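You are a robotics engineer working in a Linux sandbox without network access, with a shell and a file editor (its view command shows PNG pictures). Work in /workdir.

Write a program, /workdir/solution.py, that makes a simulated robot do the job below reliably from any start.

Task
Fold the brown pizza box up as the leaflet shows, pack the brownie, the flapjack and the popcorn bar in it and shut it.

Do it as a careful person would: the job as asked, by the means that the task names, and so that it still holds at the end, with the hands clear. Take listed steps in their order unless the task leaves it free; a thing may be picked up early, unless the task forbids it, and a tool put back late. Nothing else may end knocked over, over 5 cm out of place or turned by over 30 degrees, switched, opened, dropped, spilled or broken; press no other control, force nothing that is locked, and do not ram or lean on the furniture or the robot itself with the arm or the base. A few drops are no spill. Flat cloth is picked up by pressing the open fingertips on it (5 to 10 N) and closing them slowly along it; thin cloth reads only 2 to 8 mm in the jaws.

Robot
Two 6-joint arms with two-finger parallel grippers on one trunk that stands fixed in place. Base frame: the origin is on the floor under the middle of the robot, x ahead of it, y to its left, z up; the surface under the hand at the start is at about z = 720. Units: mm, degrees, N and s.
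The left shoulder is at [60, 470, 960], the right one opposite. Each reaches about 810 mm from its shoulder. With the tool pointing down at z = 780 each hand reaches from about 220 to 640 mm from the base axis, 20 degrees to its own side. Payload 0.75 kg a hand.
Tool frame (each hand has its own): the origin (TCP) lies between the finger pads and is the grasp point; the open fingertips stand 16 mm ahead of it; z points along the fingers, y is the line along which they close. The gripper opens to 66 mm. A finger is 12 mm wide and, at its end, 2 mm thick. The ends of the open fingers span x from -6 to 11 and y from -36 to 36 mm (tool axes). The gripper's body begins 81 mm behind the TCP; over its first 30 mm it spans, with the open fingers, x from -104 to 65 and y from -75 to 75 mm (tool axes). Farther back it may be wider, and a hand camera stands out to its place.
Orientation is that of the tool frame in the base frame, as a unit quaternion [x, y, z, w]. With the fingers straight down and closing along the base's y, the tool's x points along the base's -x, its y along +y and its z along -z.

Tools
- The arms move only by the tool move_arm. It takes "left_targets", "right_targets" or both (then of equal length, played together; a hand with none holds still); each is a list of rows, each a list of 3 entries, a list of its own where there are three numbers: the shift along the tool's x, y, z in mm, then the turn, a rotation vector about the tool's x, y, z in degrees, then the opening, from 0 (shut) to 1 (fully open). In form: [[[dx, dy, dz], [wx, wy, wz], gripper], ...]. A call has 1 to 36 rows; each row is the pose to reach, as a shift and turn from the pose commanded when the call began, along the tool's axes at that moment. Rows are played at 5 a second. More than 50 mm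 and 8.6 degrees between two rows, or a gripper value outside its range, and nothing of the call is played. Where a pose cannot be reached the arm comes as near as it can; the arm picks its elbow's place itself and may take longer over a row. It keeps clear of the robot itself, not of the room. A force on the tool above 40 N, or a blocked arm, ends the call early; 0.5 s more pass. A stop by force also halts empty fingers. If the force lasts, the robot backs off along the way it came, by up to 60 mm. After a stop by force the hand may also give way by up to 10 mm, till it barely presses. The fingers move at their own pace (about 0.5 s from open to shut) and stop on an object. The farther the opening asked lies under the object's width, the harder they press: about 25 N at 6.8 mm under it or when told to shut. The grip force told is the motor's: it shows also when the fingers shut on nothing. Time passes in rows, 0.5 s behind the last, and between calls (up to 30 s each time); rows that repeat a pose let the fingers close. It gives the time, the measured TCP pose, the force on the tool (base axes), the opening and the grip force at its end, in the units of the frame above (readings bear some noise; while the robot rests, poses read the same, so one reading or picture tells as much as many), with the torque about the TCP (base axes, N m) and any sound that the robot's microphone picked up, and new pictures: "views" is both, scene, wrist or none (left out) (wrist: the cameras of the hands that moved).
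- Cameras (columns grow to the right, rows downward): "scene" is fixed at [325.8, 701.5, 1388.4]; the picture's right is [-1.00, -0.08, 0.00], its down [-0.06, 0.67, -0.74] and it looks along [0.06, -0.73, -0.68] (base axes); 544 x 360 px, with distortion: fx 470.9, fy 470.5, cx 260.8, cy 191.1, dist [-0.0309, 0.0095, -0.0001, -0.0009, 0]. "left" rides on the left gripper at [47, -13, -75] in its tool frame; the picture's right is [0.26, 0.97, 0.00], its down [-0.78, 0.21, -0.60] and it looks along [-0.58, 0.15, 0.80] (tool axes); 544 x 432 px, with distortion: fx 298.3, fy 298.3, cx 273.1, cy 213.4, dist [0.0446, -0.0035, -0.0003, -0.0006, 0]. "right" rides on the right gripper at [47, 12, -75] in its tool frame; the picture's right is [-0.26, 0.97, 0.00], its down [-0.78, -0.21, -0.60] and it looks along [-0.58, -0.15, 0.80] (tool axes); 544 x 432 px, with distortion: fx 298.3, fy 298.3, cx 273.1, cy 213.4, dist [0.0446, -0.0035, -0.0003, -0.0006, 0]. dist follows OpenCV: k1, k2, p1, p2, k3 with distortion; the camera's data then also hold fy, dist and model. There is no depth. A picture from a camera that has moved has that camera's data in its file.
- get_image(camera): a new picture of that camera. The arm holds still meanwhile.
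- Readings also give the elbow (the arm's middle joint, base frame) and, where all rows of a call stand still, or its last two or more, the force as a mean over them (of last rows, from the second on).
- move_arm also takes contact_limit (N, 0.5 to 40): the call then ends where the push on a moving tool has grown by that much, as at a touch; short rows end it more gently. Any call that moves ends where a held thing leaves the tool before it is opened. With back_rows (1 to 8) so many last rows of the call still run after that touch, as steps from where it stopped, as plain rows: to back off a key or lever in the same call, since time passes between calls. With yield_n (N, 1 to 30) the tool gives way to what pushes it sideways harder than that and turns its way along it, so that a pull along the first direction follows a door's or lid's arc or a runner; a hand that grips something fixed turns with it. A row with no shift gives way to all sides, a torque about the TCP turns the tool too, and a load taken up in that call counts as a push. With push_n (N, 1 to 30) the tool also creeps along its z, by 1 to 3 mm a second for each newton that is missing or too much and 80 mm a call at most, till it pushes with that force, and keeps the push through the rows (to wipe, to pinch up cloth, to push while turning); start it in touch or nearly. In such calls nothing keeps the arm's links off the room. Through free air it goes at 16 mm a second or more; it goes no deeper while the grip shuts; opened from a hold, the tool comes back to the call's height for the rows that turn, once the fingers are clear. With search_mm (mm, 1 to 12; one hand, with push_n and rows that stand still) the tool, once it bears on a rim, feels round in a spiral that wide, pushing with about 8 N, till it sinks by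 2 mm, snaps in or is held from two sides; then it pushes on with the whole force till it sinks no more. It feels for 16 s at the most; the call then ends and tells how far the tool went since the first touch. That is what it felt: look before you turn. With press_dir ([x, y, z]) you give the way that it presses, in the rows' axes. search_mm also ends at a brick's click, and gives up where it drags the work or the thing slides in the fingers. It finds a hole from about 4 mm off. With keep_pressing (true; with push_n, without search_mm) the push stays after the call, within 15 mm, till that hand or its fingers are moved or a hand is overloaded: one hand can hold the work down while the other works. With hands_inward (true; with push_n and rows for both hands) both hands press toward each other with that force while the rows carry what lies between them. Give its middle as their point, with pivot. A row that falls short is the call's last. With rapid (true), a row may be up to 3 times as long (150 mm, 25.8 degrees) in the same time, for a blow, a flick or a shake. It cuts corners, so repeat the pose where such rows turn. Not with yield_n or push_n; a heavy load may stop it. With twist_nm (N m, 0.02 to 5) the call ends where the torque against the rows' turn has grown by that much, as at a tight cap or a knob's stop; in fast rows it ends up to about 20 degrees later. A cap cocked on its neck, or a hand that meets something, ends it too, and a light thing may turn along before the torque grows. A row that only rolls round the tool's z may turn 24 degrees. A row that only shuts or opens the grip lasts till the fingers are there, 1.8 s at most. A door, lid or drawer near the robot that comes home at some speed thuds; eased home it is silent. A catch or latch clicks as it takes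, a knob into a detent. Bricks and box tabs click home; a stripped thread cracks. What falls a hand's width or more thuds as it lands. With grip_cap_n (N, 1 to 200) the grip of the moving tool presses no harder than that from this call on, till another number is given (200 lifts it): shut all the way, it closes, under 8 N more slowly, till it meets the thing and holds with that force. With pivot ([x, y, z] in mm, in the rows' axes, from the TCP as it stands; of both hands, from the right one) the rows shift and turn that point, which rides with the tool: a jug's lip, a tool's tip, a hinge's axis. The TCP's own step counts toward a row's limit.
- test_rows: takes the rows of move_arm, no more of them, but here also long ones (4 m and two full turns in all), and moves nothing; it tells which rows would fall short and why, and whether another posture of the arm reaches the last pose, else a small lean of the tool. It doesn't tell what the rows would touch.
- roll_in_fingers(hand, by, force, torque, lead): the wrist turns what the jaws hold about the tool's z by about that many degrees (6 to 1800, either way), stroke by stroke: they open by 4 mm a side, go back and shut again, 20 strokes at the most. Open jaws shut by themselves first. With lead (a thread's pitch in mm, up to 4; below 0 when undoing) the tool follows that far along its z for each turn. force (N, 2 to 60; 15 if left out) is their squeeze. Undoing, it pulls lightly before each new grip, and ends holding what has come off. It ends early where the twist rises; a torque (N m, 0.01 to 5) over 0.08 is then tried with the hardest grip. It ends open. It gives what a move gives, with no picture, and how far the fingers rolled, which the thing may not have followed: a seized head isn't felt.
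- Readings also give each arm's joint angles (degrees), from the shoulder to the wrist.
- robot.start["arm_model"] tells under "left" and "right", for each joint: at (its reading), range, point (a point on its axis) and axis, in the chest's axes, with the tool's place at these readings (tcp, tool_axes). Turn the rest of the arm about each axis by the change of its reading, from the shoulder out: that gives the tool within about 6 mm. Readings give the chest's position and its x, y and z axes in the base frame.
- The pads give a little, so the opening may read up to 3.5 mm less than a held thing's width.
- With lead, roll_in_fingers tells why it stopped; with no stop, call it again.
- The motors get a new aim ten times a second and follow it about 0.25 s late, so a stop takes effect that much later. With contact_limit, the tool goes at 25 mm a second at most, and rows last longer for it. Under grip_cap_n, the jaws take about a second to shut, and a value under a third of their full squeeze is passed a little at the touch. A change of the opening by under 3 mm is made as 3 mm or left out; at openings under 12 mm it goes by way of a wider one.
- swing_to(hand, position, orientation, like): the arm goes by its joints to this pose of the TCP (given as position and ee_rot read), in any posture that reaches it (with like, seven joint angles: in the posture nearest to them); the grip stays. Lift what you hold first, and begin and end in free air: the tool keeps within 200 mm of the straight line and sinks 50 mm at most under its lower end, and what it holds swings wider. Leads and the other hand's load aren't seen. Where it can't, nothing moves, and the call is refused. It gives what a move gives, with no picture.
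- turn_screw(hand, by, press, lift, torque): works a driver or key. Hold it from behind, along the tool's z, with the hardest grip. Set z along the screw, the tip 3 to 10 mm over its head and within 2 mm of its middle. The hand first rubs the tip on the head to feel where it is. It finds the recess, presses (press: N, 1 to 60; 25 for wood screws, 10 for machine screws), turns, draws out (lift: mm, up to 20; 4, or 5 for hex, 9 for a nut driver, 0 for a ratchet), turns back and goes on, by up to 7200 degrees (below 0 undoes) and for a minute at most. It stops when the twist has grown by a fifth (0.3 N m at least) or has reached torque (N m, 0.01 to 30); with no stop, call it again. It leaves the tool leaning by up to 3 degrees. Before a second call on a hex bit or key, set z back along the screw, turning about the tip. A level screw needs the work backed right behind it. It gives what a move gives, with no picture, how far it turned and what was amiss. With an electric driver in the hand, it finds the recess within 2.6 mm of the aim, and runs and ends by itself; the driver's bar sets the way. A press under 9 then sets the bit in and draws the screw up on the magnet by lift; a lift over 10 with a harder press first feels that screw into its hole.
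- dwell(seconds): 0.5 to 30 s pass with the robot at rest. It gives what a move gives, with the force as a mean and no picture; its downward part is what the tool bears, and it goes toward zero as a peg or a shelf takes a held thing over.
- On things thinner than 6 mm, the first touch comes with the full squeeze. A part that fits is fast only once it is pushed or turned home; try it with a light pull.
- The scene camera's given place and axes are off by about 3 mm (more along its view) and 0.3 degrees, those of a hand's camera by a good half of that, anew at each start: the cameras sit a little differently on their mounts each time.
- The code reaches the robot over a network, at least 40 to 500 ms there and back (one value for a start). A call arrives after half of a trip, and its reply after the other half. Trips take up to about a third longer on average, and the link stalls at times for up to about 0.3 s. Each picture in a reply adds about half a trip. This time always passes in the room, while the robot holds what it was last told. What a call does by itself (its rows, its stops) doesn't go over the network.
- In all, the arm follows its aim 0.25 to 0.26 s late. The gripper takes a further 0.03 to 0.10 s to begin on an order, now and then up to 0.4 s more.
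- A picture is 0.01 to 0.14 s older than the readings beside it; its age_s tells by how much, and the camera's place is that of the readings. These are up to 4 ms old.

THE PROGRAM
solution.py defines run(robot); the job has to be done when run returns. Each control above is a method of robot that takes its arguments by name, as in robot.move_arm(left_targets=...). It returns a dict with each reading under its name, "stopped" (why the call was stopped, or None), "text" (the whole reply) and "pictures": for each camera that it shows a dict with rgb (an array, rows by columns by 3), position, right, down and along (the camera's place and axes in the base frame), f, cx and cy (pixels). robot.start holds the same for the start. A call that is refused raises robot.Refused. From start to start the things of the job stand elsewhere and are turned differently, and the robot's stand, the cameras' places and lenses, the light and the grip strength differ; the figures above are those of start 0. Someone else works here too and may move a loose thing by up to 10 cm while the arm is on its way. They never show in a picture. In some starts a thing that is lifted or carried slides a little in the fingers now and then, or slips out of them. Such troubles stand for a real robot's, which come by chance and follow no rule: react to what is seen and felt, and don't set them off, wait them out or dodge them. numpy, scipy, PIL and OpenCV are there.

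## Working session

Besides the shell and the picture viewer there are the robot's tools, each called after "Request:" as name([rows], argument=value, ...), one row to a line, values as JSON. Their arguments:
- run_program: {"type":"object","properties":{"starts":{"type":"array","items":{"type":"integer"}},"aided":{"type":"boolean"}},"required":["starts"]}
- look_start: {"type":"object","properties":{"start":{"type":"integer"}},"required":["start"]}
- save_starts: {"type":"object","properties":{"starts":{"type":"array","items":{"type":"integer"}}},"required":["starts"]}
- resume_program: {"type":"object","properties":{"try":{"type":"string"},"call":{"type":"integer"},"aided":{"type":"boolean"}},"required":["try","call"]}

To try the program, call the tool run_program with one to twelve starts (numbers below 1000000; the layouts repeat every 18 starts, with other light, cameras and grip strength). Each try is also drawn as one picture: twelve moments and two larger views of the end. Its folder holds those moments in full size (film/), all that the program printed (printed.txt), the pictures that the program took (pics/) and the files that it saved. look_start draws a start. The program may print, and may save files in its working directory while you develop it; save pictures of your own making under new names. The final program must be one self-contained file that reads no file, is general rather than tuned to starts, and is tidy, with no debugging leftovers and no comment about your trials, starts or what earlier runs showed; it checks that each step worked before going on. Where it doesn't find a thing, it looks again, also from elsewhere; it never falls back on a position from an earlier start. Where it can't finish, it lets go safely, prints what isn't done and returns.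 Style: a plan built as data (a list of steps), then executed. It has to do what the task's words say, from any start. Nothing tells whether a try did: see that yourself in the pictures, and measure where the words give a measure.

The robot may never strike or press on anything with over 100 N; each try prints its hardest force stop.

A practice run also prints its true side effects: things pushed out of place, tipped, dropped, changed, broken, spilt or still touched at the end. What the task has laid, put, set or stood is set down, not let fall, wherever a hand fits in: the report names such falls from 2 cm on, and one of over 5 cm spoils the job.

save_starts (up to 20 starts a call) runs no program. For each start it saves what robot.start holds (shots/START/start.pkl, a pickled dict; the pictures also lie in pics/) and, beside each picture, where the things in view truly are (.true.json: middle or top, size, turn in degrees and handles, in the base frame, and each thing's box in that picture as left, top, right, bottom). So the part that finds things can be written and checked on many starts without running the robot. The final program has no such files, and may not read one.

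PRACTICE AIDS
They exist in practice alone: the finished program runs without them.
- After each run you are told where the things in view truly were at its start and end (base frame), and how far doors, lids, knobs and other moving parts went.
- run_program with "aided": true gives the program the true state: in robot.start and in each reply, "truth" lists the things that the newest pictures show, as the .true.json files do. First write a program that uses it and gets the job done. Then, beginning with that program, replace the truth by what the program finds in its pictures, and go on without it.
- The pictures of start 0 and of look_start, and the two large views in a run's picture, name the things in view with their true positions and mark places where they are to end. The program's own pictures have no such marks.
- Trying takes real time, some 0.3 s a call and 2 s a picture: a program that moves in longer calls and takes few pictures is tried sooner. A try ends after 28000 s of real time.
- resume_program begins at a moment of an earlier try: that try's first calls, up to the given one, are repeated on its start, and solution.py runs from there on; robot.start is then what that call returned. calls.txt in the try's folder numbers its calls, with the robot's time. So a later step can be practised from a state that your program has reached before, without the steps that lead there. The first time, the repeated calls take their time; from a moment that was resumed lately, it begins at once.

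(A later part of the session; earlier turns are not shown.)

```bash
cd /workdir; cat src/p9_job.py; diff tmp/src029/p7_fold.py src/p7_fold.py | head -120
```

```text
# ------------------------------------------------------------------ the job

BEST_PLACE = vec(375, -50, 182)
LOOKOUTS = [{"left": vec(340, 230, 950), "right": vec(330, -150, 960)},
            {"right": vec(360, -260, 990), "left": vec(380, 140, 980)},
            {"left": vec(310, 340, 980), "right": vec(300, -40, 980)}]
FIRST_LOOKS = [("right", (0, 130, 0), 170, -60), ("right", (0, 40, 0), 130, 80), ("right", (-20, 120, 0), 90, 10),
               ("left", (0, -90, 0), 160, -90), ("left", (0, -110, 0), 110, -10), ("left", (0, -120, 0), 80, -140)]


class Job:
    """Carries out manoeuvres: chooses how, brings the box and the hands into place, and looks."""

    def __init__(self, robot):
        self.rig, self.room, self.release = Rig(robot), None, {}
        self.bars = self.rig.bars

    @property
    def box(self):
        return self.rig.tracker.box

    def obstacles(self, box, manoeuvre=Manoeuvre):
        """The points that the whole arm keeps clear of, and those that the fingers may touch."""
        solid, touchable = [self.room.points], [box_points(box.folded(manoeuvre.giving_way))]
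        (touchable if manoeuvre.away else solid).extend(fill(bar.top, 12) for bar in self.bars.values())
        return np.vstack(solid), np.vstack(touchable)

    def choose(self, manoeuvre, box, enough=1.0, least=0.0, other=()):
        """The first way with enough ease, else the easiest."""
        obstacles, best, least = self.obstacles(box, manoeuvre), None, max(least, manoeuvre.least_ease)
        for number, (hand, how) in enumerate(manoeuvre.choices(box)):
            if manoeuvre.failed.count(number) > 1:
                continue
            poses, hold = manoeuvre.poses(box, *how), None
            ease = self.room.ease(self.rig.arms[hand], poses, *obstacles, other, least)
            holder = manoeuvre.holder(other_hand(hand))
            if ease > least and holder:
                swept = np.vstack([arm_points(hand, pose) for pose in some(poses)])
                hold = self.choose(holder, box, enough, least, swept)
                ease = min(ease, hold.ease) if hold else least
            if ease > least:
                best, least = Way(number, ease, hand, how, hold), ease
                if ease >= enough:
                    break
        return best

    def leeway(self, manoeuvre, places):
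        """For each place of the box, the most degrees that a way of doing it leaves to the joints' limits."""
        box, best = self.box, {}
        turns = np.array([turn(Z, yaw - box.yaw) for yaw in places[:, 2]])
        solid, card = self.obstacles(box, manoeuvre)
        origins = np.c_[places[:, :2], np.full(len(places), TABLE_Z)]
        for hand, how in manoeuvre.choices(box):
            poses = manoeuvre.poses(box, *how)
            away, poses = poses[:manoeuvre.away], some(poses[manoeuvre.away:])
            if (not away or self.room.ease(self.rig.arms[hand], away, solid, card) > 0.5) and all(
                    clearance(hand, pose, card, fingers=False) > 4 for pose in poses):
                leeway = self.rig.arms[hand].leeway(
                    [Pose(origins + turns @ (pose.pos - box.origin), turns @ pose.rot, 0) for pose in poses])
                best[hand] = np.maximum(leeway, best.get(hand, 0))
        for hand, holder in ((hand, manoeuvre.holder(other_hand(hand))) for hand in best):
            if holder:
                best[hand] = np.minimum(best[hand], self.leeway(holder, places))
        return np.max([np.zeros(len(places)), *best.values()], 0)

    def places_for(self, manoeuvre, sides):
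        """Places of the box at which the manoeuvre may be possible, the most promising first."""
        box, weights = self.box, (1.3, 1, 3)
        yaws = range(152, 213, 6) if sides else [box.yaw]
        places = np.array(list(product(np.arange(self.room.least_x, 500, 12), range(-270, 51, 20), yaws)))
        leeway = np.minimum(self.leeway(manoeuvre, places),
                            self.leeway(Clamp(HANDS, sides) if sides else Drag(), places))
        gaps = self.room.gaps(box, places)
        costs = (np.linalg.norm((places - BEST_PLACE) * weights, axis=1) + 12 * np.maximum(12 - leeway, 0)
                 + 0.2 * np.linalg.norm((places - box.state[:3]) * weights, axis=1) + 6 * np.maximum(25 - gaps, 0))
        costs[(leeway < 8 * manoeuvre.least_ease) | (gaps < 10)] = np.inf
        while costs.min() < np.inf:
            best = costs.argmin()
            yield places[best]
            costs += np.maximum(45 - np.linalg.norm((places - places[best]) * weights, axis=1), 0)
            costs[best] = np.inf

    def mover_to(self, place, sides):
        """The manoeuvre that slides the box there past other things, or None."""
        box = self.box
        least_gap = min(self.room.gaps(box, [box.state[:3]])[0] - 3, 8)
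        for bow in ((0, 0, 0), (0, -25, 0), (-25, 0, 0), (-35, -50, 0)):
            stops = [(box.state[:3] + place) / 2 + bow, place]
            mover = Carry(sides, stops) if sides else Drag(stops)
            if (self.room.gaps(box, [stage.state[:3] for stage in slide(box, stops)]).min() > least_gap
                    and self.choose(mover, box)):
                return mover
        return None

    def make_room(self, manoeuvre):
        """Slides the box to a good place at which the manoeuvre can be done."""
        sides = [side for side in ("far side", "near side") if self.box[side] > 60]
        best, ease = None, 1.2 * manoeuvre.least_ease
        for place in islice(self.places_for(manoeuvre, sides), 60):
            mover = self.mover_to(place, sides)
            way = mover and self.choose(manoeuvre, slide(self.box, [place])[-1], 0.9, ease)
            if way:
                best, ease = mover, way.ease
                if ease >= 0.9:
                    break
        if best:
            self.attempt(best)
        return bool(best)

    def astray(self):
        """Whether the box has crept too near the table's edge or other things."""
        return self.box.origin[0] < self.room.least_x - 10 or self.room.gaps(self.box, [self.box.state[:3]])[0] < 7

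    def travel(self, hand, goal):
        """Takes a hand through free air, parking the other if that is in the way."""
        if self.rig.arms[hand].pose.rows_to(goal, 0.1) == 1:
            return
        other = self.rig.arms[other_hand(hand)]
        fixed = np.vstack(self.obstacles(self.box))
        points = np.vstack([fixed, arm_points(other.hand, other.pose)])
        clear = clearance(hand, goal, arm_points(other.hand, other.pose)) > 12
        way = route(self.rig.arms[hand], goal, points) if clear else None
        if way is None:
            aside = route(other, parked(other.hand), np.vstack([fixed, arm_points(hand, self.rig.arms[hand].pose)]))
            way = route(self.rig.arms[hand], goal, np.vstack([fixed, arm_points(other.hand, parked(other.hand))]))
            if not (aside and way):
                raise Trouble(f"the {hand} hand finds no free way")
            self.rig.move({other.hand: aside}, free=True)
        self.rig.move({hand: way}, free=True, grip_cap_n=200)

    def visit(self, look):
        """The view that this look gives, in a list; none if the hand cannot get there."""
        way = self.choose(look, self.box)
        with suppress(Trouble):
            if way:
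                self.travel(look.hand, look.poses(self.box, *way.how)[0])
                return self.rig.views(look.hand)
        return []

    def survey(self):
        """Finds the blank and what stands around it, from one lookout or the next."""
        views = self.rig.views(*CAMERAS)
        for lookout in LOOKOUTS:
            with suppress(Trouble):
                self.rig.tracker.forget()
                self.bars.clear()
                for hand, place in lookout.items():
                    self.rig.swing(hand, place, hand_rot(90, 15))
                return self.explore(self.rig.views("right", "left", "scene") + views)
        raise Trouble("the blank, the leaflet and the bars are not all to be seen")

    def explore(self, views):
        """Looks at the blank from several sides, which also tells how far the arms' readings are off."""
        if not self.rig.tracker.locate(views[:1], {}, 10, blank_candidates(views[0])):
            raise Trouble("the blank is not to be seen")
        self.furnish(views)
        for hand, point, height, toward in FIRST_LOOKS:
            seen = self.visit(Look.along(hand, self.box.to_base(point), height, toward))
            if seen:
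                self.look(["scene"] * (height > 150), {}, 0.1, seen)
        if not self.furnish(views + self.visit(Look.along("left", self.bars["flapjack"].origin, 150, -20))):
            raise Trouble("the leaflet or the tray is not to be seen")

    def furnish(self, views):
        """Puts the leaflet and the tray with its bars into the room; tells whether they showed clearly."""
        views = [self.rig.tracker.prepare(view) for view in views]
        leaflet, leaflet_score = LEAFLET.find(views, vec(self.box.origin[0] + 310, self.box.origin[1], -90), 300, 30)[0]
        tray, tray_score = TRAY.find(views, vec(440, 220, 0), 300, 180)[0]
        self.room = Room([fill(placed(PAGE, leaflet), 15), fill(placed(TRAY_RIM * (1, 1, -0.4), tray), 12)], self.box)
        for name, shift in ON_TRAY.items():
            self.bars[name] = Bar(vec(*placed(shift, tray)[:2], tray[2]), BAR_COLOURS[name],
                                  [view for view in views if view.name == "left"])
        return min(leaflet_score, tray_score) > 0.45

    def look(self, cameras, ranges, slid=36, earlier=()):
        """Finds the box anew. Where that fails, it looks from elsewhere and searches farther."""
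        rig = self.rig
        if rig.tracker.locate([*earlier, *rig.views(*cameras)], ranges, slid):
            return
        rig.move({hand: [raised(hand, arm.pose, 150)] for hand, arm in rig.arms.items()}, pace=20, free=True)
        for hand, toward in (("left", -70), ("right", 60), ("left", -10), ("right", 0)):
            seen = self.visit(Look.along(hand, self.box.origin, 210, toward))
            if seen and rig.tracker.locate(seen + rig.views(other_hand(hand), "scene"), ranges, 125):
                return
        raise Trouble("the box is not to be found")

    def find_bar(self, name, sure=0.65):
        """Finds a bar near where it was, else farther off and from other sides."""
        bar, uncovered = self.bars[name], self.rig.tracker.prepare
        if bar.locate(uncovered(*self.rig.views("left")), 30, sure):
            return
        for toward, sure in ((-20, 0.75), (-100, 0.7), (60, 0.65), (-160, 0.6), (-20, 0.5)):
            for view in self.visit(Look.along("left", bar.origin, 200, toward)):
                if bar.locate(uncovered(view), 170, sure):
                    return
        raise Trouble(f"the {name} is not to be found")

    def attempt(self, manoeuvre):
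        way = self.choose(manoeuvre, self.box)
        if manoeuvre.wants_room and (way is None or self.astray()) and self.make_room(manoeuvre):
            return
        if way is None:
            manoeuvre.settle_for_less()
            return
        other = other_hand(way.hand)
        holder, poses = manoeuvre.holder(other), manoeuvre.poses(self.box, *way.how)
        stations = {other: holder.poses(self.box, *way.hold.how)[0]} if way.hold else {}
        stations[way.hand] = poses[0]
        idle = arm_points(other, self.rig.arms[other].pose)
        if not way.hold and min(clearance(way.hand, pose, idle) for pose in poses) < 40:
            self.travel(other, parked(other))
        for station in stations.items():
            self.travel(*station)
        manoeuvre.aim(self, list(stations))
        aimed = manoeuvre.poses(self.box, *way.how)[1]
        if np.linalg.norm(aimed.pos - poses[1].pos) > 10 or aimed.rot[:, 0] @ poses[1].rot[:, 0] < cos(8):
            return
        for station in stations.items():
            self.travel(*station)
        angles, failed = self.box.state[3:], manoeuvre.failed
        manoeuvre.failed += (way.number,)
        if way.hold:
            holder.perform(self, other, way.hold.how)
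        manoeuvre.perform(self, way.hand, way.how)
        if max(self.box.state[3:] - angles) > 5:
            manoeuvre.failed = failed

    def withdraw_holder(self):
        if self.release:
            self.rig.move(self.release, pace=20, free=True)
            self.release = {hand: way[-1:] for hand, way in self.release.items()}

    def finish(self, hand, way, ranges, second_look=None):
        """Withdraws both hands and sees where the box is and where, within these ranges, its hinges are."""
        self.rig.move({hand: way}, pace=14, free=True)
        self.withdraw_holder()
        hands, self.release = [hand, *self.release], {}
        views = self.rig.views(*hands) + (self.visit(second_look) if second_look else [])
        self.look(["scene"], ranges, earlier=views)

    def let_go(self):
        """Stops pressing, frees what the jaws hold and lifts both hands clear."""
        self.release = {}
        for hand, arm in sorted(self.rig.arms.items(), key=lambda item: item[1].pose.push.any()):
            for _ in range(3):
                with suppress(Trouble):
                    width = self.rig.measured(hand).opening
                    loose = arm.pose.but(opening=min(width + 10 * (width > 1), FULL_OPEN), push=(0, 0, 0))
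                    up = raised(hand, loose, 130)
                    self.rig.move({hand: [loose] * 3 + [up, up.but(opening=FULL_OPEN)]},
                                  pace=12, free=True, checked=False, grip_cap_n=200)
                    break

    def carry_out(self, manoeuvres):
        """Attempts the first of the manoeuvres that is not done, until the last one is."""
        while not manoeuvres[-1].done(self):
            manoeuvre = next(manoeuvre for manoeuvre in manoeuvres if not manoeuvre.done(self))
            if manoeuvre.tries == 0:
                raise Trouble("every try has failed")
            manoeuvre.tries -= 1
            try:
                self.attempt(manoeuvre)
            except Trouble:
                manoeuvre.recover(self)


def build_plan():
    """The steps in their order: what each is to achieve, and the manoeuvres that lead there."""
    return [
        ("fold the far side up", [Swivel(), Crease(["far side"], 12), Side("far side", 85.5, 151)]),
        ("fold the near side up", [Crease(["near side"], 12), Side("near side", 85.5, 149)]),
        ("fold the far back ear in", [Ear("far back ear", 86, 169)]),
        ("fold the near back ear in", [Ear("near back ear", 86, 169)]),
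        ("fold the far front ear in", [Ear("far front ear", 81, 159)]),
        ("fold the near front ear in", [Ear("near front ear", 81, 160)]),
        ("fold the front up, over and down", [Crease(["top", "inner"], 10), Lock()]),
        ("fold the far wing in", [Crease(["far wing"], 89)]),
        ("fold the near wing in", [Crease(["near wing"], 89)]),
        ("fold the flap in", [Crease(["flap"], 76, 160)]),
        ("fold the back wall up", [Prise(), Lid(26, [(14, 10), (84, 12)])]),
        ("pack the brownie", [Nudge("brownie"), Pack("brownie", 56)]),
        ("pack the flapjack", [Nudge("flapjack"), Pack("flapjack", 7)]),
        ("pack the popcorn bar", [Nudge("popcorn bar"), Pack("popcorn bar", -41)]),
        ("shut the lid", [Shut()]),
    ]


def run(robot):
    job, plan = Job(robot), build_plan()
    try:
        job.survey()
        while plan:
            job.carry_out(plan[0][1])
            plan.pop(0)
        print("The box is folded, packed and shut.")
    except Trouble as trouble:
        job.let_go()
        print(f"Stopped because {trouble}. Not done: {'; '.join(goal for goal, _ in plan)}.")
41c41
<     tries, away, failed, wants_room, least_ease = 9, 0, (), True, 0.5
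---
>     tries, away, failed, wants_room, least_ease, giving_way = 9, 0, (), True, 0.5, {}
210,211c210,211
<     def __init__(self, hinges, wanted):
<         self.hinges, self.wanted = hinges, wanted
---
>     def __init__(self, hinges, wanted, bend=172):
>         self.hinges, self.wanted, self.bend = hinges, wanted, bend
238c238
<         end = 120 if start < 52 else 172 if start < 80 else 179
---
>         end = 120 if start < 52 else self.bend + 7 * (start >= 80)
458,459c458,460
<             if self.tuck(rig, hand, low, tuck):
<                 self.seat(rig, hand, tuck[-1], seat, job.box.axes[:, 1])
---
>             job.withdraw_holder()
>             if self.tuck(rig, hand, low, [pose.but(5 * Z) for pose in tuck]):
>                 self.seat(rig, hand, tuck[-1].but(3 * Z), seat, job.box.axes[:, 1])
464c465
<             rig.move({hand: [ridge, ridge.but(push=-25 * Z)]}, pace=6, hold=4)
---
>             rig.move({hand: [ridge, ridge.but(push=-20 * Z)]}, pace=6, hold=4)
568a570,650
> class Tuck(Manoeuvre):
>     """Both fingertips keep the box from sliding forward, and are then at hand to push the flap in."""
>     ready = pushing = None
> 
>     def choices(self, box):
>         for lean, closing in product((45, 35, 55), (0, 180)):
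>             yield "left", (hand_rot(closing, lean, OWN_SIDE["left"]),)
> 
>     def poses(self, box, rot):
>         return [Pose.at(box, vec(0, v - WALL_V, z), rot, FULL_OPEN)
>                 for v, z in ((-10, 140), (-18, 30), (-6, 30), (-18, 66), (12, 66))]
> 
>     def perform(self, job, hand, how):
>         _, near, touching, self.ready, self.pushing = self.poses(job.box, *how)
>         job.rig.move({hand: [near]}, pace=15, free=True)
>         job.rig.move({hand: [touching]}, pace=6)
>         job.release = {hand: [self.ready, raised(hand, self.ready, 150)]}
> 
> 
> class Shut(Manoeuvre):
>     """Shut fingers take the lid over and work their way to its middle. They wait while the flap, which
>     would land on the front wall, is tucked in, and then press the lid home until its creases have set."""
>     ARC, giving_way = [(86, 14), (90, 60), (90, 74)], {"back": 90, "lid": 90}
> 
>     def __init__(self):
>         self.tuck = Tuck()
> 
>     def holder(self, hand):
>         return self.tuck
> 
>     def done(self, job):
>         return job.box["back"] + job.box["lid"] >= 171.5 + self.tries / 2
> 
>     def ranges(self, box):
>         return {"back": (20, 91), "lid": (-2, 95)}
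> 
>     def choices(self, box):
>         for lean, off, closing in product((30, 38, 24), (0, 25, -25), (90, -90, 0, 180)):
>             yield "right", (hand_rot(OWN_SIDE["right"] + off + closing, lean, OWN_SIDE["right"] + off),)
> 
>     @staticmethod
>     def pose(box, rot, back, lid):
>         edge = box.folded({"back": back, "lid": lid}).on_panel("lid", 0, FLAP_V, -CARD / 2 - 1)
>         slope = max(back + lid, 88)
>         return Pose.at(box, edge - np.interp(slope, (88, 125), (25, 85)) * turn(X, slope)[:, 1], rot, 0)
> 
>     def poses(self, box, rot):
>         start = vec(box["back"], box["lid"])
>         arc = np.maximum(self.ARC, np.minimum(start + 8, self.ARC[-1])) if start.sum() < 167 else []
>         poses = [self.pose(box, rot, *angles) for angles in between([start, *arc], 4)]
>         before = poses[0].but(-22 * box.axes @ turn(X, max(start.sum(), 90))[:, 2])
>         return [before.but(55 * Z, FULL_OPEN), before] + poses + [self.pose(box, rot, 90, 90)]
> 
>     def perform(self, job, hand, how):
>         above, before, *arc, home = self.poses(job.box, *how)
>         job.rig.move({hand: [above.but(opening=0)] * 3 + [before]}, pace=15, free=True)
>         if len(arc) > 1:
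>             for part in (arc[:-12], arc[-12:-5], arc[-5:-2], arc[-2:]):
>                 job.rig.move({hand: part}, pace=9, free=True)
>         if len(arc) == 1 or self.tuck_in(job, hand, how):
>             for rows in (50, 20):
>                 job.rig.move({hand: [home.but(push=-12 * Z)]}, pace=2, hold=rows)
>                 job.rig.move({hand: [home, home.but(14 * Z)]}, pace=3)
>         last = job.rig.arms[hand].pose
>         job.finish(hand, [raised(hand, last, 200), raised(hand, last.but(opening=FULL_OPEN), 230)], self.ranges(job.box))
> 
>     def tuck_in(self, job, hand, how):
>         """Lowers the lid while the other hand pushes the flap; tells whether that has passed the wall."""
>         rig, tuck = job.rig, self.tuck
>         rig.move({"left": [tuck.ready]}, pace=12, free=True)
>         for farther, lids in ((0, (77, 79, 81)), (4, [81]), (8, [81])):
>             rig.move({"left": [tuck.pushing.but(farther * job.box.axes[:, 1])]}, pace=5)
>             for lid in lids:
>                 rig.move({hand: [self.pose(job.box, *how, 90, lid)]}, pace=3, free=True)
>             passed = rig.measured(hand).pos[2] < rig.arms[hand].pose.pos[2] + 3.5
>             if passed:
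>                 break
>         rig.move({"left": [tuck.ready]}, pace=12)
>         return passed
> 
> 
576c658
<         self.name, self.v, self.bar, self.grasp = name, v, None, None
---
>         self.name, self.v, self.bar, self.grasp, self.foot = name, v, None, None, None
607a690
>         self.foot = (self.bar.top - BAR * Z - self.grasp.pos) @ self.grasp.rot
626c709,710
<         for way in ([arm.pose.but(10 * Z)], [up] + arm.swing(up, goal)):
---
>         high = [raised("left", pose, self.LIFT - (self.foot @ pose.rot[2]).min()) for pose in arm.swing(up, goal)]
>         for way in ([arm.pose.but(10 * Z)], [up] + high):
658c742
<         bar, obstacles, best = copy(self.bar), job.obstacles(job.box, True), 0
```

```bash
cd /workdir; cat src/p5_rig.py; cat dev/aided.py; cat dev/mk.py; cat tmp/o.sh tmp/l.sh tmp/f.sh
```

```text
# ---------------------------------------------------------- moving the arms

JOINT_FRICTION = np.radians([0.22, 0.65, 0.45, 0.15, 0.15, 0.35])
JOINT_STIFFNESS = vec(85, 360, 290, 85, 50, 10.4) * 1000
FRICTION_TORQUE = vec(0.6, 2.0, 2.8, 0, 0, 0) * 1000
MOST_ROWS, MOST_READ_FORCE = 36, 30.0


class Trouble(Exception):
    """A move or a step did not go as planned."""


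class Pose:
    """A true pose of a tool, the opening of its jaws and the force that it is to exert."""

    def __init__(self, pos, rot, opening, push=(0, 0, 0)):
        self.pos, self.rot, self.opening, self.push = pos, rot, opening, np.asarray(push, float)

    @staticmethod
    def at(box, tip, rot, opening, push=(0, 0, 0)):
        """The pose with the point between the fingertips at `tip`; all is given in the box frame."""
        return Pose(box.to_base(tip - rot @ TIP), box.axes @ rot, opening, box.axes @ push)

    def but(self, shift=(0, 0, 0), opening=None, push=None):
        return Pose(self.pos + shift, self.rot, self.opening if opening is None else opening,
                    self.push if push is None else push)

    def toward(self, other, share):
        return Pose(self.pos + share * (other.pos - self.pos), self.rot @ spin(share * rotvec(self.rot.T @ other.rot)),
                    self.opening + share * (other.opening - self.opening), self.push + share * (other.push - self.push))

    def rows_to(self, other, pace):
        angle = np.degrees(np.linalg.norm(rotvec(self.rot.T @ other.rot)))
        return int(max(np.linalg.norm(other.pos - self.pos) / pace, angle / min(2 + pace / 4, 6.5),
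                       np.linalg.norm(other.push - self.push) / 5)) + 1


class Arm:
    """Turns true poses into commands, allowing for reading errors, friction and the joints' softness."""

    def __init__(self, hand, tracker, reply):
        self.hand, self.tracker, self.most_force = hand, tracker, MOST_READ_FORCE
        self.droop = np.radians([0, 1.0, 0, 0, 0.2, 0])
        self.restart(reply, FULL_OPEN, None)

    def measured(self, reply):
        true = self.tracker.true_joints(self.hand, read_joints(reply, self.hand))
        return Pose(*forward(self.hand, true), reply[self.hand + "_grip_width"])

    def restart(self, reply, opening, command):
        """Takes the arm as it stands. A stop leaves it adrift, with a command that is known only roughly."""
        self.joints, self.sense, self.adrift = read_joints(reply, self.hand), np.zeros(6), command is None
        self.command = command or forward(self.hand, self.joints - self.droop)
        self.pose = self.measured(reply).but(opening=opening)

    def stopped(self, reply, why):
        if "force" in why and self.hand in why:
            self.most_force = max(self.most_force - 2, 22)
        self.restart(reply, self.pose.opening, None)

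    def readings_for(self, pose):
        return inverse(self.hand, pose.pos, pose.rot) - self.tracker.true_joints(self.hand, 0)

    def reaches(self, pose):
        return within_limits(self.readings_for(pose))

    def leeway(self, poses):
        """Degrees to the nearest limit of a joint along these poses."""
        pos, rot = np.array([pose.pos for pose in poses]), np.array([pose.rot for pose in poses])
        q = inverse(self.hand, pos.reshape(-1, 3), rot.reshape(-1, 3, 3)).reshape(*pos.shape[:-1], 6)
        q = np.unwrap(q - self.tracker.true_joints(self.hand, 0), axis=0)
        return np.degrees(np.minimum(q - JOINT_LOW, JOINT_HIGH - q).min((0, -1)))

    def swing(self, start, goal):
        """The way to the goal along which all joints turn evenly."""
        a, b = (inverse(self.hand, pose.pos, pose.rot) for pose in (start, goal))
        shares = np.linspace(0, 1, int(np.degrees(abs(b - a).max()) / 12) + 2)[1:]
        return [Pose(*forward(self.hand, a + share * (b - a)), goal.opening) for share in shares]

    def rows(self, poses):
        start, axes = self.command
        rows = []
        for self.pose in poses:
            joints = self.readings_for(self.pose)
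            self.sense = np.clip(self.sense + (joints - self.joints) / np.radians(0.15), -1, 1)
            self.joints = joints
            levers, push = jacobian(self.hand, joints, TIP)[:3].T, self.pose.push
            drag = np.linalg.pinv(levers) @ (self.sense * FRICTION_TORQUE)
            while np.linalg.norm(push + drag) > self.most_force and np.linalg.norm(push) > 10:
                push = 0.95 * push
            give = levers @ push / JOINT_STIFFNESS
            pos, rot = self.command = forward(self.hand, joints - self.droop + self.sense * JOINT_FRICTION + give)
            rows.append([((pos - start) @ axes).tolist(), np.degrees(rotvec(axes.T @ rot)).tolist(),
                         float(np.clip(self.pose.opening / FULL_OPEN, 0, 1))])
        return rows

    def learn(self, reply):
        """Called at rest in free air: what the joints still lack is asked for from now on."""
        self.droop += 0.8 * (read_joints(reply, self.hand) - self.joints)


class Rig:
    """Both arms and the cameras."""

    def __init__(self, robot):
        self.robot, self.reply, self.clicks, self.bars = robot, robot.start, 0, {}
        self.tracker = Tracker({hand: measure_mount(View(hand, robot.start)) for hand in HANDS})
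        self.arms = {hand: Arm(hand, self.tracker, robot.start) for hand in HANDS}

    def measured(self, hand):
        return self.arms[hand].measured(self.reply)

    def move(self, paths, pace=30.0, hold=0, free=False, carrying=False, checked=True, **options):
        """Plays a list of poses for each hand; the k-th poses of both are reached together."""
        poses = {hand: [self.arms[hand].pose] for hand in paths}
        for k in range(max(map(len, paths.values()))):
            legs = {hand: (poses[hand][-1], path[min(k, len(path) - 1)]) for hand, path in paths.items()}
            count = max(a.rows_to(b, pace) for a, b in legs.values())
            for hand, (a, b) in legs.items():
                poses[hand] += [a.toward(b, (i + 1) / count) for i in range(count)]
        poses = {hand: path[1:] + path[-1:] * hold for hand, path in poses.items()}
        for hand, path in poses.items():
            if checked and not all(map(self.arms[hand].reaches, path)):
                raise Trouble(f"the {hand} arm does not reach")
        while any(poses.values()):
            targets = {hand + "_targets": self.arms[hand].rows(path[:MOST_ROWS]) for hand, path in poses.items()}
            try:
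                self.reply = self.robot.move_arm(**targets, **options)
            except self.robot.Refused as refusal:
                self.reply = {**self.reply, "stopped": str(refusal), "text": ""}
            self.clicks += self.reply["text"].count("click")
            stop = self.reply["stopped"] or ""
            if stop or "short" in self.reply["text"]:
                for arm in self.arms.values():
                    arm.stopped(self.reply, stop)
                if carrying or "left the tool" not in stop:
                    raise Trouble(f"a move was cut short ({stop})")
            row = re.search(r"row (\d+)", stop)
            poses = {hand: path[int(row[1]) if row else MOST_ROWS:] for hand, path in poses.items()}
        for arm in (self.arms[hand] for hand in paths if free):
            if arm.adrift:
                self.swing(arm.hand, *arm.command)
            elif not arm.pose.push.any():
                arm.learn(self.reply)

    def swing(self, hand, pos, rot):
        """Rows count from the last command, so this gives the arm one that is known exactly."""
        try:
            self.reply = self.robot.swing_to(hand=hand, position=pos.tolist(),
                                             orientation=Rotation.from_matrix(rot).as_quat().tolist())
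        except self.robot.Refused as refusal:
            raise Trouble(f"the {hand} arm cannot swing there") from refusal
        self.arms[hand].restart(self.reply, self.arms[hand].pose.opening, (pos, rot))

    def views(self, *cameras, screens=()):
        """These cameras' pictures, from the last reply if it has them."""
        replies = [self.reply if name in self.reply.get("pictures", {}) else self.robot.get_image(camera=name)
                   for name in cameras]
        screens = [*screens, *(np.vstack([bar.top, bar.top - BAR * Z]) for bar in self.bars.values())]
        return [self.tracker.prepare(View(name, {**self.reply, **reply}), screens)
                for name, reply in zip(cameras, replies)]



# ---- development logging (the truth is only written down)
def DUMP(f,**d):
    with open(f,'ab') as f: pickle.dump(d,f)
def OUT(*a):
    LOG('==',*a)
    with open('out.txt','a') as f: print(*a,file=f)
REC=[]; T0=time.time(); LIMIT=75*60; WATCHES={}; BY={}
_View=View.__init__
def view_init(s,name,reply):
    if name in reply.get('pictures',{}): _View(s,name,reply); s.n=reply['pictures'][name].get('n',0); s.base=REC[0].last_full
View.__init__=view_init
_locate=Tracker.locate
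def locate_logged(tr,views,ranges,slid,guesses=()):
    rec=REC[0]; pri=tr.state.copy(),tr.spread.copy(); t=time.process_time(); ok=_locate(tr,views,ranges,slid,guesses); f,n=tr.support(views).sum(1)
    LOG('     ',rec.looks,EST(tr),f'sup {f/(n+1e-9):.2f}/{n:.0f} {time.process_time()-t:.1f}s')
    if not ok: OUT(f'LOST@{rec.looks}/{slid}')
    DUMP('looks.pkl',views=[(v.name,v.n,v.base) for v in views],ranges=ranges,slid=slid,prior=pri,post=(tr.state.copy(),tr.spread.copy()),ang=dict(rec.ang),box=rec.box,mounts=tr.mounts,tag=Rec.tag,ok=ok,bars={n:b.place for n,b in rec.rig.bars.items()}); rec.looks+=1
    return ok
Tracker.locate=locate_logged
_blocate=Bar.locate
def blocate(b,view,reach,sure=.7):
    p=b.place; ok=_blocate(b,view,reach,sure); (LOG if ok else OUT)('bar',view.n,reach,ok,p,b.place-p,'%.2f'%b.sureness(view,b.place)); return ok
Bar.locate=blocate
_find=Pattern.find
def pfind(s,*a):
    r=_find(s,*a)
    if s in(TRAY,LEAFLET): LOG('tray' if s is TRAY else 'leaflet',r[0][0],'%.2f'%r[0][1])
    return r
Pattern.find=pfind
_attempt=Job.attempt
def attempt_logged(job,m):
    r=job.rig.robot; n=r.n; before=dict(r.ang); old=job.box; tr=job.rig.tracker; t=time.process_time()
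    if time.time()-T0>LIMIT: raise KeyError('time')
    DUMP('states.pkl',call=r.last_full,tag=Rec.tag,track=(tr.state,tr.spread,tr.mounts),arms={h:(a.droop,a.sense,a.command,a.joints,a.most_force,vars(a.pose)) for h,a in job.rig.arms.items()},room=vars(job.room),bars={k:(b.place,b.likeness.keywords['colour']) for k,b in job.bars.items()},ang=r.ang)
    try: _attempt(job,m)
    except Trouble as e:
        OUT(n,'!',e)
        if 'no room' in str(e) and m.tries<7: raise KeyError('no room')
        raise
    B=job.box; ch=[p.name for p in PANELS[1:] if abs(r.ang.get(p.name,0)-before.get(p.name,0))>2.5 or abs(B[p.name]-old[p.name])>6]
    OUT(n,type(m).__name__,*[B.state[:3].round()]*hasattr(m,'stops'),' '.join(f'{ABB(k)}={B[k]:.0f}'+(f'/{r.ang[k]:.0f}' if k in r.ang and abs(r.ang[k]-B[k])>2.5 else '') for k in ch),*[B.to_box(m.bar.origin)[:2].round()] if isinstance(m,Pack) else [])
Job.attempt=attempt_logged
def run(robot):
    cv2.setNumThreads(1); rec=Rec(robot); REC.append(rec); rec.looks=0; job=Job(rec); rec.rig=job.rig; Rec.tag='survey'; plan=build_plan()
    if RESUME:
        d=pickle.loads(RESUME); tr=job.rig.tracker; tr.state,tr.spread,tr.mounts=d['track']; rec.ang={**d['ang'],**rec.ang}; job.room=Room.__new__(Room); vars(job.room).update(d['room'])
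        for h,a in job.rig.arms.items(): a.droop,a.sense,a.command,a.joints,a.most_force,p=d['arms'][h]; a.pose=Pose(**p)
        job.bars.update({k:Bar(*b,[]) for k,b in d['bars'].items()}); job.look(CAMERAS,{})
    else: job.survey()
    for i in range(*STEPS):
        globals()['WATCH']=WATCHES.get(i)
        Rec.tag=f's{i}'; OUT(f'STEP {i} t{job.rig.reply["time"]:.0f}')
        try: job.carry_out(plan[i][1])
        except Trouble as e: OUT('FAILED',i,e); print('FAILED',i); job.let_go(); break
    OUT(f'END t{job.rig.reply["time"]:.0f} cpu{time.process_time():.0f}')
# mk.py aided FROM TO [RUN CALL]  : builds solution.py
import sys,glob,pickle,os
A=sys.argv[1:]; src=''.join(open(f).read() for f in sorted(glob.glob('/workdir/src/p*.py'))); res=None; extra=''
if len(A)>3:
    exec(open('/workdir/tmp/base.py').read()); L=[l for l in loadall(rundir(A[3])+'/states.pkl') if l['call']<=int(A[4])][-1]; res=pickle.dumps(L); print('resume at call',L['call'],L['tag'])
    extra='def measure_mount(v): pass\n'
src+=f'\nRESUME={res!r}\nSTEPS=({A[1]},{A[2]})\n'+extra+''.join(open(f'/workdir/dev/{n}.py').read() for n in('hook',A[0],'tail'))
src+='\n'+os.environ.get('X','')+'\n'
open('/workdir/solution.py','w').write(src); compile(src,'s','exec')
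# compact out.txt:  o.sh RUN
for d in $(ls -dv runs/$1*); do echo; echo -n "== ${d#runs/} $(date -r $d/log.txt +%H:%M) "; cat $d/out.txt | sed 's/Crease//; s/\. */ /g; s/\[ */[/g; s/a move was cut short (stopped in//; s/(the readings.*//; s/; the commanded.*//; s/the force on the tool passed its limit//; s/^[0-9]* \([^!]\)/\1/; s/^ *//; s/ *$//; s/^\(Side\|Ear\) //' | tr '\n' '|' | sed 's/|*STEP \([0-9]*\) t[0-9]*|/ #\1 /g; s/  */ /g'; done; echo
# compact log: l.sh RUN FROMCALL TOCALL [drop-regex]
awk -v a=$2 -v b=$3 '$1+0>=a && $1+0<=b && $4=="mov"' runs/$1/log.txt | sed -E "s/(${4:-zzz})=[-0-9]* ?//g; s/TRUE \[[^]]*\] [0-9.]* //; s/ s[0-9]+ mov / /; s/ t[0-9]+ / /; s/'stops so far[^']*',? ?//; s/!! \[\]//; s/the force on the tool.*/FORCE/; s/\. / /g; s/\.\]/]/g; s/\[ +/[/g; s/ T-?[0-9.]+//; s/ t0 / /; s/ +/ /g" | cut -c1-170
awk -v a=$2 -v b=$3 '$2 ~ /^t[0-9]/ {on=($1+0>=a && $1+0<=b)} on' runs/$1/log.txt | sed -E "s/(${4:-zzz})=[-0-9]* ?//g; s/t[0-9]+ s[0-9]+ //; s/\. / /g; s/\.0([],]| t)/\1/g; s/ +/ /g; s/ T-?[0-9.]+//; s/; the commanded.*//" | awk '{k=$0; sub(/^[0-9]+ get /,"",k); if(length(k)!=length(p) || $2!="get") print; p=k}' | cut -c1-150
```

```bash
cd /workdir; cat dev/loc.py | head -80; export OMP_NUM_THREADS=1; time python3 dev/loc.py "[4]" 6 7 -v 2>&1 | cut -c1-170 | head -90
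```

```text
# local run: loc.py STARTS [from [to]] [-v] [-p]   (states are cached per step in /tmp/st)
import sys; ARG=sys.argv[1:]
exec(open('/workdir/dev/sim.py').read())
V='-v' in ARG; PIC='-p' in ARG; ARG=[a for a in ARG if a[0]!='-']; os.makedirs('/tmp/st',exist_ok=True); np.set_printoptions(precision=0)
ABB=lambda n:''.join(w[0] for w in n.split()).upper() if ' ' in n else n
def ANG(b,ref=None): return ' '.join(f"{ABB(p.name)}={b[p.name]:.0f}" for p in PANELS[1:] if abs(b[p.name]-(ref[p.name] if ref else 0))>1.5)
exec(open('/workdir/dev/oracle.py').read())
def one(st):
    PLAN=build_plan(); s=Sim(st); out=[]; ims=[]; a,b=int(ARG[1]) if len(ARG)>1 else 0,int(ARG[2]) if len(ARG)>2 else len(PLAN); s.last_y=box_points(s.box())[:,1].min()-10
    if a: s.load(pickle.load(open(f'/tmp/st/{st}_{a}','rb')))
    job=Job(s); job.sim=s; oracle_survey(job); mv=s.move_arm; ref=[s.box()]
    def move(**k):
        r=mv(**k)
        if V: print(f"   t{r['time']:.0f}",*[f"{h[0]}{len(k[h+'_targets'])} e{(job.rig.arms[h].measured(r).pos-job.rig.arms[h].pose.pos)@job.box.axes} F{r[h+'_wrist_force']@job.box.axes} g{r[h+'_grip_width']:.0f}/{r[h+'_gripper_force']:.0f}" for h in HANDS if h+'_targets' in k],s.box().state[:3],ANG(s.box(),ref[0]),r['stopped'] or '',r['text'][5:],*([{h:job.rig.arms[h].pose.pos for h in HANDS if h+'_targets' in k}.popitem()[1],{k:round(f) for k,f in s.hits.items() if f>25}] if 'POS' in os.environ else []))
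        if PIC: ims.append(s.draw(*eval(os.environ.get('EYE','()'))))
        return r
    def each(i,T):
        if (ANG(s.box(),ref[0]) or "ALL" in os.environ) and i%int(os.environ['EACH'])==0:
            print(f'      [{len(ims)}]',i,ANG(s.box(),ref[0]),*[f"F{s.force(h)@job.box.axes} g{s.d.qpos[8*HANDS.index(h)+6]*2000:.0f}" for h in T],s.box().state[:3])
            if PIC: ims.append(s.draw(*eval(os.environ.get('EYE','()'))))
    if 'EACH' in os.environ: s.each=each
    if 'TRIES' in os.environ:
        for _,m in PLAN: m[-1].tries=int(os.environ['TRIES'])
    s.move_arm=move; att=job.attempt
    def attempt(m):
        ref[0]=s.box(); s.hits={}; s.peak[:]=0; n=len(out)
        try: return att(m)
        except Trouble as e: out.append(f'!{e}'); raise (KeyError() if 'no room' in str(e) or sum(o[0]=='!' for o in out[-3:])==3 else e)
        finally:
            bad=[f'{k[0]}/{k[1]}:{f:.0f}' for k,f in s.hits.items() if f>.3 and not(('finger' in k[0] and k[1][:4] not in('left','righ')) or k[0]=='table' and 'finger' in k[1])]; s.hits={}
            if len(out)==n: out.append((f'drag{s.box().state[:3]}' if isinstance(m,Drag) else ANG(s.box(),ref[0]) or (f'P{s.box().to_box(s.bars()[BARN.index(m.name)][0])}' if isinstance(m,Pack) else '-'))+(' HIT'+str(bad) if bad else ''))
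            if V: print(out[-1])
    job.attempt=attempt; t0=time.time(); ok=True
    for i in range(a,b):
        try: job.carry_out(PLAN[i][1])
        except (Trouble,KeyError) as e: ok=False
        if not ok: out.append(f'FAILED {i}'); break
        pickle.dump(s.save(),open(f'/tmp/st/{st}_{i+1}','wb'))
    if PIC: mont(eval('ims['+os.environ.get('SEL','-12:')+']'),'/workdir/tmp/a.png',4,1,list(map(str,range(20))))
    return f"{st}: {s.v['t']:.0f}s ({time.time()-t0:.0f}) "+', '.join(out)
if 1:
    import multiprocessing as mp; sts=eval(ARG[0]); sts=[sts] if isinstance(sts,int) else list(sts); one.__module__='__main__'
    for r in (mp.Pool(2).imap(one,sts) if len(sts)>1 else map(one,sts)): print(r,flush=True)
   t410 l32 e[0. 2. 1.] F[-7.  5. -3.] g66/0 [ 401. -170.  176.]   
   t420 r36 e[-1.  1. -3.] F[6. 2. 1.] g66/0 [ 401. -170.  176.]   
   t426 r22 e[-3.  2. -5.] F[3. 5. 3.] g66/0 [ 401. -170.  176.] NS=89  
   t430 r3 e[-1. -1.  3.] F[-3. -5. -3.] g66/0 [ 401. -170.  176.] NS=89  
   t431 r2 e[ 0.  1. -3.] F[-2. -1.  2.] g66/0 [ 401. -170.  176.] NS=89  
   t433 r9 e[ 1.  1. -0.] F[ 4.  8. 27.] g66/0 [ 401. -170.  176.] NS=88  
   t437 r7 e[ 1.  1. -1.] F[-3. -9. 21.] g60/6 [ 401. -170.  176.] top=2 NS=88  
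   t477 r34 e[  1.  19. -16.] F[ 0.  2. 14.] g0/8 [ 400. -176.  176.] front=-2 top=5 inner=18 FFE=93  
   t482 r23 e[ 1.  0. -3.] F[3. 5. 3.] g66/0 [ 406. -160.  175.] top=8 inner=18 FFE=93  
   t484 r8 e[-0. -3.  5.] F[-3. -7. -4.] g66/0 [ 406. -160.  175.] top=8 inner=18 FFE=93  
top=8 inner=18 FFE=93
   t489 r20 e[ 2.  1. -4.] F[6. 3. 4.] g66/0 [ 406. -160.  175.]   
   t491 r5 e[-1.  0.  0.] F[-3. -1.  2.] g36/0 [ 406. -160.  175.]   
   t494 r10 e[-2. -1.  3.] F[-6. -4. -6.] g3/25 [ 339. -131.  170.]   
   t496 r8 e[-0.  0.  2.] F[ 1.  2. -3.] g66/0 [ 339. -131.  170.]   
-
-
   t504 r36 e[-1. -0. -1.] F[-2. -0.  5.] g66/0 [ 339. -131.  170.]   
   t508 r15 e[-0. -0. -2.] F[-2. -2.  3.] g66/0 [ 339. -131.  170.]   
   t512 l17 e[ 0. -1. -0.] F[ 7. -9.  7.] g66/0 [ 339. -131.  170.]   
   t514 r6 e[ 1.  1. -1.] F[4. 8. 8.] g0/17 [ 339. -131.  170.]   
   t516 r7 e[ 0. -1.  3.] F[ 8. 15. 38.] g0/17 [ 339. -130.  170.]   
   t519 l8 e[1. 1. 0.] F[ 8. -8.  9.] g0/17 [ 339. -130.  170.]   
   t526 l30 e[-1. -1.  0.] F[  8. -13.  11.] g43/0 [ 339. -130.  170.] front=75 top=50 inner=44  
   t527 l4 e[-1.  2.  2.] F[  6. -10.  11.] g42/1 [ 339. -130.  170.] front=86 top=54 inner=46  
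   t529 l4 e[-1.  3.  5.] F[  6. -10.  13.] g39/2 [ 339. -130.  170.] front=91 top=60 inner=51 FFE=94  
   t531 l8 e[-1.  2.  5.] F[ 5. -8. 10.] g30/4 [ 339. -130.  170.] front=89 top=71 inner=66  
   t534 r9 e[ 1. -2.  2.] F[ 2.  3. -3.] g66/0 [ 338. -133.  170.] front=87 top=68 inner=69 NFE=89 NBE=101 FFE=89 FBE=104  
   t536 l5 e[-2.  1.  1.] F[ 3. -5.  9.] g30/2 [ 338. -132.  170.] front=88 top=84 inner=71 NFE=89 NBE=101 FS=89 FFE=89 FBE=103  
   t539 l11 e[-1.  0. -1.] F[ 3. -4.  8.] g30/2 [ 338. -131.  170.] front=88 top=84 inner=72 NFE=89 NBE=100 FS=89 FFE=89 FBE=103  
   t545 l10 e[-0. -0. -1.] F[-5.  7. -6.] g9/25 [ 338. -129.  170.] front=90 top=68 inner=112 back=-2 lid=-2 NFE=90 FS=90 FFE=90  
   t558 l13 e[ -7. -11.  -2.] F[ 4. -6. 17.] g12/25 [ 348. -121.  171.] front=91 top=70 inner=110 NFE=90 FS=89 FFE=90  
   t560 l8 e[-0.  0. -1.] F[-5.  7. -6.] g15/2 [ 341. -126.  171.] front=89 top=70 inner=103 NFE=90 FS=89 FFE=90  
   t580 l16 e[ -6. -15.  -7.] F[ 4. -6. 22.] g12/25 [ 348. -117.  171.] front=91 top=70 inner=110 NFE=90 FS=89 FFE=90  
   t583 l10 e[-0.  0. -1.] F[-5.  7. -6.] g15/3 [ 340. -126.  171.] front=89 top=70 inner=104 NFE=90 FS=89 FFE=90  
   t603 l16 e[ -5. -15.  -8.] F[ 3. -6. 21.] g12/25 [ 347. -117.  171.] front=91 top=68 inner=112 NFE=90 NBE=96 FS=89 FFE=90  
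   t606 l10 e[-0.  0. -1.] F[-5.  7. -6.] g15/3 [ 339. -126.  171.] front=89 top=70 inner=104 NFE=90 FS=89 FFE=90  
   t628 l18 e[ -5. -16.  -8.] F[ 4. -7. 22.] g12/25 [ 346. -116.  171.] front=91 top=68 inner=112 NFE=90 NBE=96 FS=89 FFE=90  
   t631 l11 e[-0.  0. -1.] F[-5.  7. -6.] g15/3 [ 338. -126.  171.] front=89 top=69 inner=104 NFE=90 NBE=96 FS=89 FFE=90  
   t644 l12 e[ -6. -11.  -8.] F[ 3. -4. 13.] g12/25 [ 346. -120.  172.] front=91 top=69 inner=111 NFE=90 NBE=96 FS=89 FFE=90  
   t646 l8 e[-0.  0. -1.] F[-5.  7. -6.] g15/3 [ 339. -126.  172.] front=89 top=69 inner=104 NFE=90 NBE=96 FS=89 FFE=90  
   t668 l18 e[ -5. -16.  -8.] F[ 5. -8. 22.] g12/25 [ 344. -116.  171.] front=91 top=68 inner=112 NFE=90 NBE=96 FS=89 FFE=90  
   t671 l11 e[-0.  0. -1.] F[-5.  7. -6.] g15/3 [ 337. -126.  171.] front=89 top=69 inner=104 NFE=90 NBE=96 FS=89 FFE=90  
   t693 l18 e[ -5. -15.  -8.] F[ 4. -7. 22.] g12/25 [ 344. -116.  171.] front=91 top=68 inner=112 NFE=90 NBE=96 FS=89 FFE=90  
   t696 l11 e[-0.  0. -1.] F[-5.  7. -6.] g15/3 [ 337. -126.  171.] front=89 top=69 inner=104 NFE=90 NBE=96 FS=89 FFE=90  
   t718 l18 e[ -5. -16.  -8.] F[ 5. -8. 23.] g12/25 [ 343. -116.  171.] front=91 top=68 inner=113 NFE=90 NBE=96 FS=89 FFE=90  
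   t721 l11 e[-0.  0. -1.] F[-5.  7. -6.] g15/3 [ 336. -125.  171.] front=89 top=69 inner=104 NFE=90 NBE=96 FS=89 FFE=90  
   t724 l11 e[ 0. -0. -2.] F[ 2. -2. -4.] g66/0 [ 333. -132.  171.] front=56 top=48 inner=71 NFE=89 NBE=96 FS=89 FFE=89  
   t725 r1 e[ 1. -2.  3.] F[ 3.  3. -0.] g66/0 [ 333. -132.  171.] front=56 top=48 inner=71 NFE=89 NBE=96 FS=89 FFE=89  
front=56 top=48 inner=71 NFE=89 NBE=96 FS=89 FFE=89
   t726 r3 e[-0. -0. -1.] F[-4. -9. -7.] g66/0 [ 333. -132.  171.]   
   t730 l12 e[-1.  2.  1.] F[-7. 10. -6.] g66/0 [ 333. -132.  171.]   
   t732 r6 e[ 1.  3. -3.] F[4. 7. 8.] g0/17 [ 333. -132.  171.]   
   t734 r7 e[-1. -0.  3.] F[1. 1. 3.] g0/17 [ 333. -131.  171.]  force 
!a move was cut short (force)
   t736 l6 e[ 0. -1.  4.] F[ 0.  1. -4.] g66/0 [ 333. -131.  171.]   
   t742 r14 e[ 0. -0.  1.] F[ 1.  2. -4.] g66/0 [ 333. -131.  171.]   
   t746 r3 e[-2.  1. -0.] F[-2. -2.  3.] g66/0 [ 333. -131.  171.]   
   t747 l3 e[-0.  0.  1.] F[-2.  4.  3.] g66/0 [ 333. -131.  171.]   
   t749 r6 e[ 1.  1. -0.] F[4. 8. 8.] g0/17 [ 333. -131.  171.]   
   t752 r7 e[-0. -1.  3.] F[ 8. 15. 38.] g0/17 [ 334. -130.  171.]   
   t754 l8 e[ 1. -1. -1.] F[ 7. -8.  7.] g49/0 [ 334. -130.  171.]   
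   t756 l7 e[-1.  4.  8.] F[  9. -14.  18.] g45/0 [ 334. -130.  171.] front=73 top=50 NS=92 NFE=102 FS=93 FFE=105  
   t758 l4 e[-3.  4.  9.] F[  7. -13.  17.] g32/0 [ 334. -130.  171.] front=76 top=50 NS=92 NFE=93 FS=93 FFE=104  
   t759 l4 e[-3.  4. 11.] F[  7. -12.  17.] g30/6 [ 334. -130.  171.] front=85 top=40 inner=82 NS=91 NFE=93 FS=93 FFE=105  
   t761 l5 e[-3.  6. 19.] F[  9. -12.  22.] g27/25 [ 334. -130.  171.] front=91 top=25 inner=102 NS=91 NFE=93 FS=93 FFE=104  
   t767 l11 e[-0. -1. -2.] F[ 1. -3. -4.] g66/0 [ 334. -129.  171.] NS=91 NFE=93 FS=91 FFE=94  
   t770 r9 e[-1. -0.  2.] F[ 1.  4. -3.] g66/0 [ 335. -129.  171.] top=45 NS=85 NFE=93 NBE=98 FS=84 FFE=94 FBE=100  
top=45 NS=85 NFE=93 NBE=98 FS=84 FFE=94 FBE=100
   t771 r3 e[-0. -0.  2.] F[ 1.  4. -2.] g66/0 [ 335. -129.  171.]   
   t775 l14 e[-0.  2.  1.] F[-7. 11. -6.] g66/0 [ 335. -129.  171.]   
   t777 r6 e[ 2.  1. -3.] F[4. 7. 8.] g0/17 [ 335. -129.  171.]   
   t779 r7 e[ 1. -1.  3.] F[ 8. 14. 39.] g0/17 [ 335. -128.  171.]   
   t782 l8 e[ 1. -1.  0.] F[ 8. -9.  8.] g50/0 [ 335. -128.  171.]   
   t784 l8 e[-1.  4. 10.] F[  9. -14.  19.] g42/0 [ 335. -128.  171.] front=77 top=51 inner=64 NS=92 FS=93 FFE=113  
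   t785 l3 e[-3.  4. 11.] F[  8. -14.  19.] g31/1 [ 335. -128.  171.] front=78 top=51 inner=65 NS=91 FS=93 FFE=113  
   t787 l4 e[-3.  4. 15.] F[  9. -14.  20.] g30/7 [ 335. -128.  171.] front=86 top=39 inner=76 NS=91 FS=93 FFE=113  
   t790 l10 e[-0. -1. -2.] F[ 1. -3. -4.] g66/0 [ 335. -128.  171.] inner=70 NS=91 FS=91 FFE=96  
   t792 r9 e[-1. -0.  1.] F[ 2.  3. -3.] g66/0 [ 336. -128.  171.] FFE=96  
FFE=96
   t797 l20 e[-1.  1.  1.] F[-7.  4. -3.] g66/0 [ 336. -128.  171.]   
   t805 r36 e[ 1.  1. -2.] F[5. 5. 4.] g66/0 [ 336. -128.  171.]   
   t806 r2 e[ 0.  1. -2.] F[5. 5. 4.] g66/0 [ 336. -128.  171.]   
   t808 r5 e[-1. -0.  1.] F[-2. -1.  3.] g36/0 [ 336. -128.  171.]   
   t811 r10 e[-0.  2. -1.] F[4. 7. 5.] g3/25 [347. -73. 177.] FS=88  
   t814 r8 e[-0. -0.  3.] F[ 1.  2. -3.] g66/0 [347. -72. 177.] FS=88  
FS=88
FS=88
   t822 r36 e[-1.  0. -2.] F[1. 2. 4.] g66/0 [347. -72. 177.]   
   t826 r16 e[ 0.  0. -2.] F[2. 5. 5.] g66/0 [347. -72. 177.]   
real	1m27.325s
user	1m27.153s
sys	0m0.132s
```

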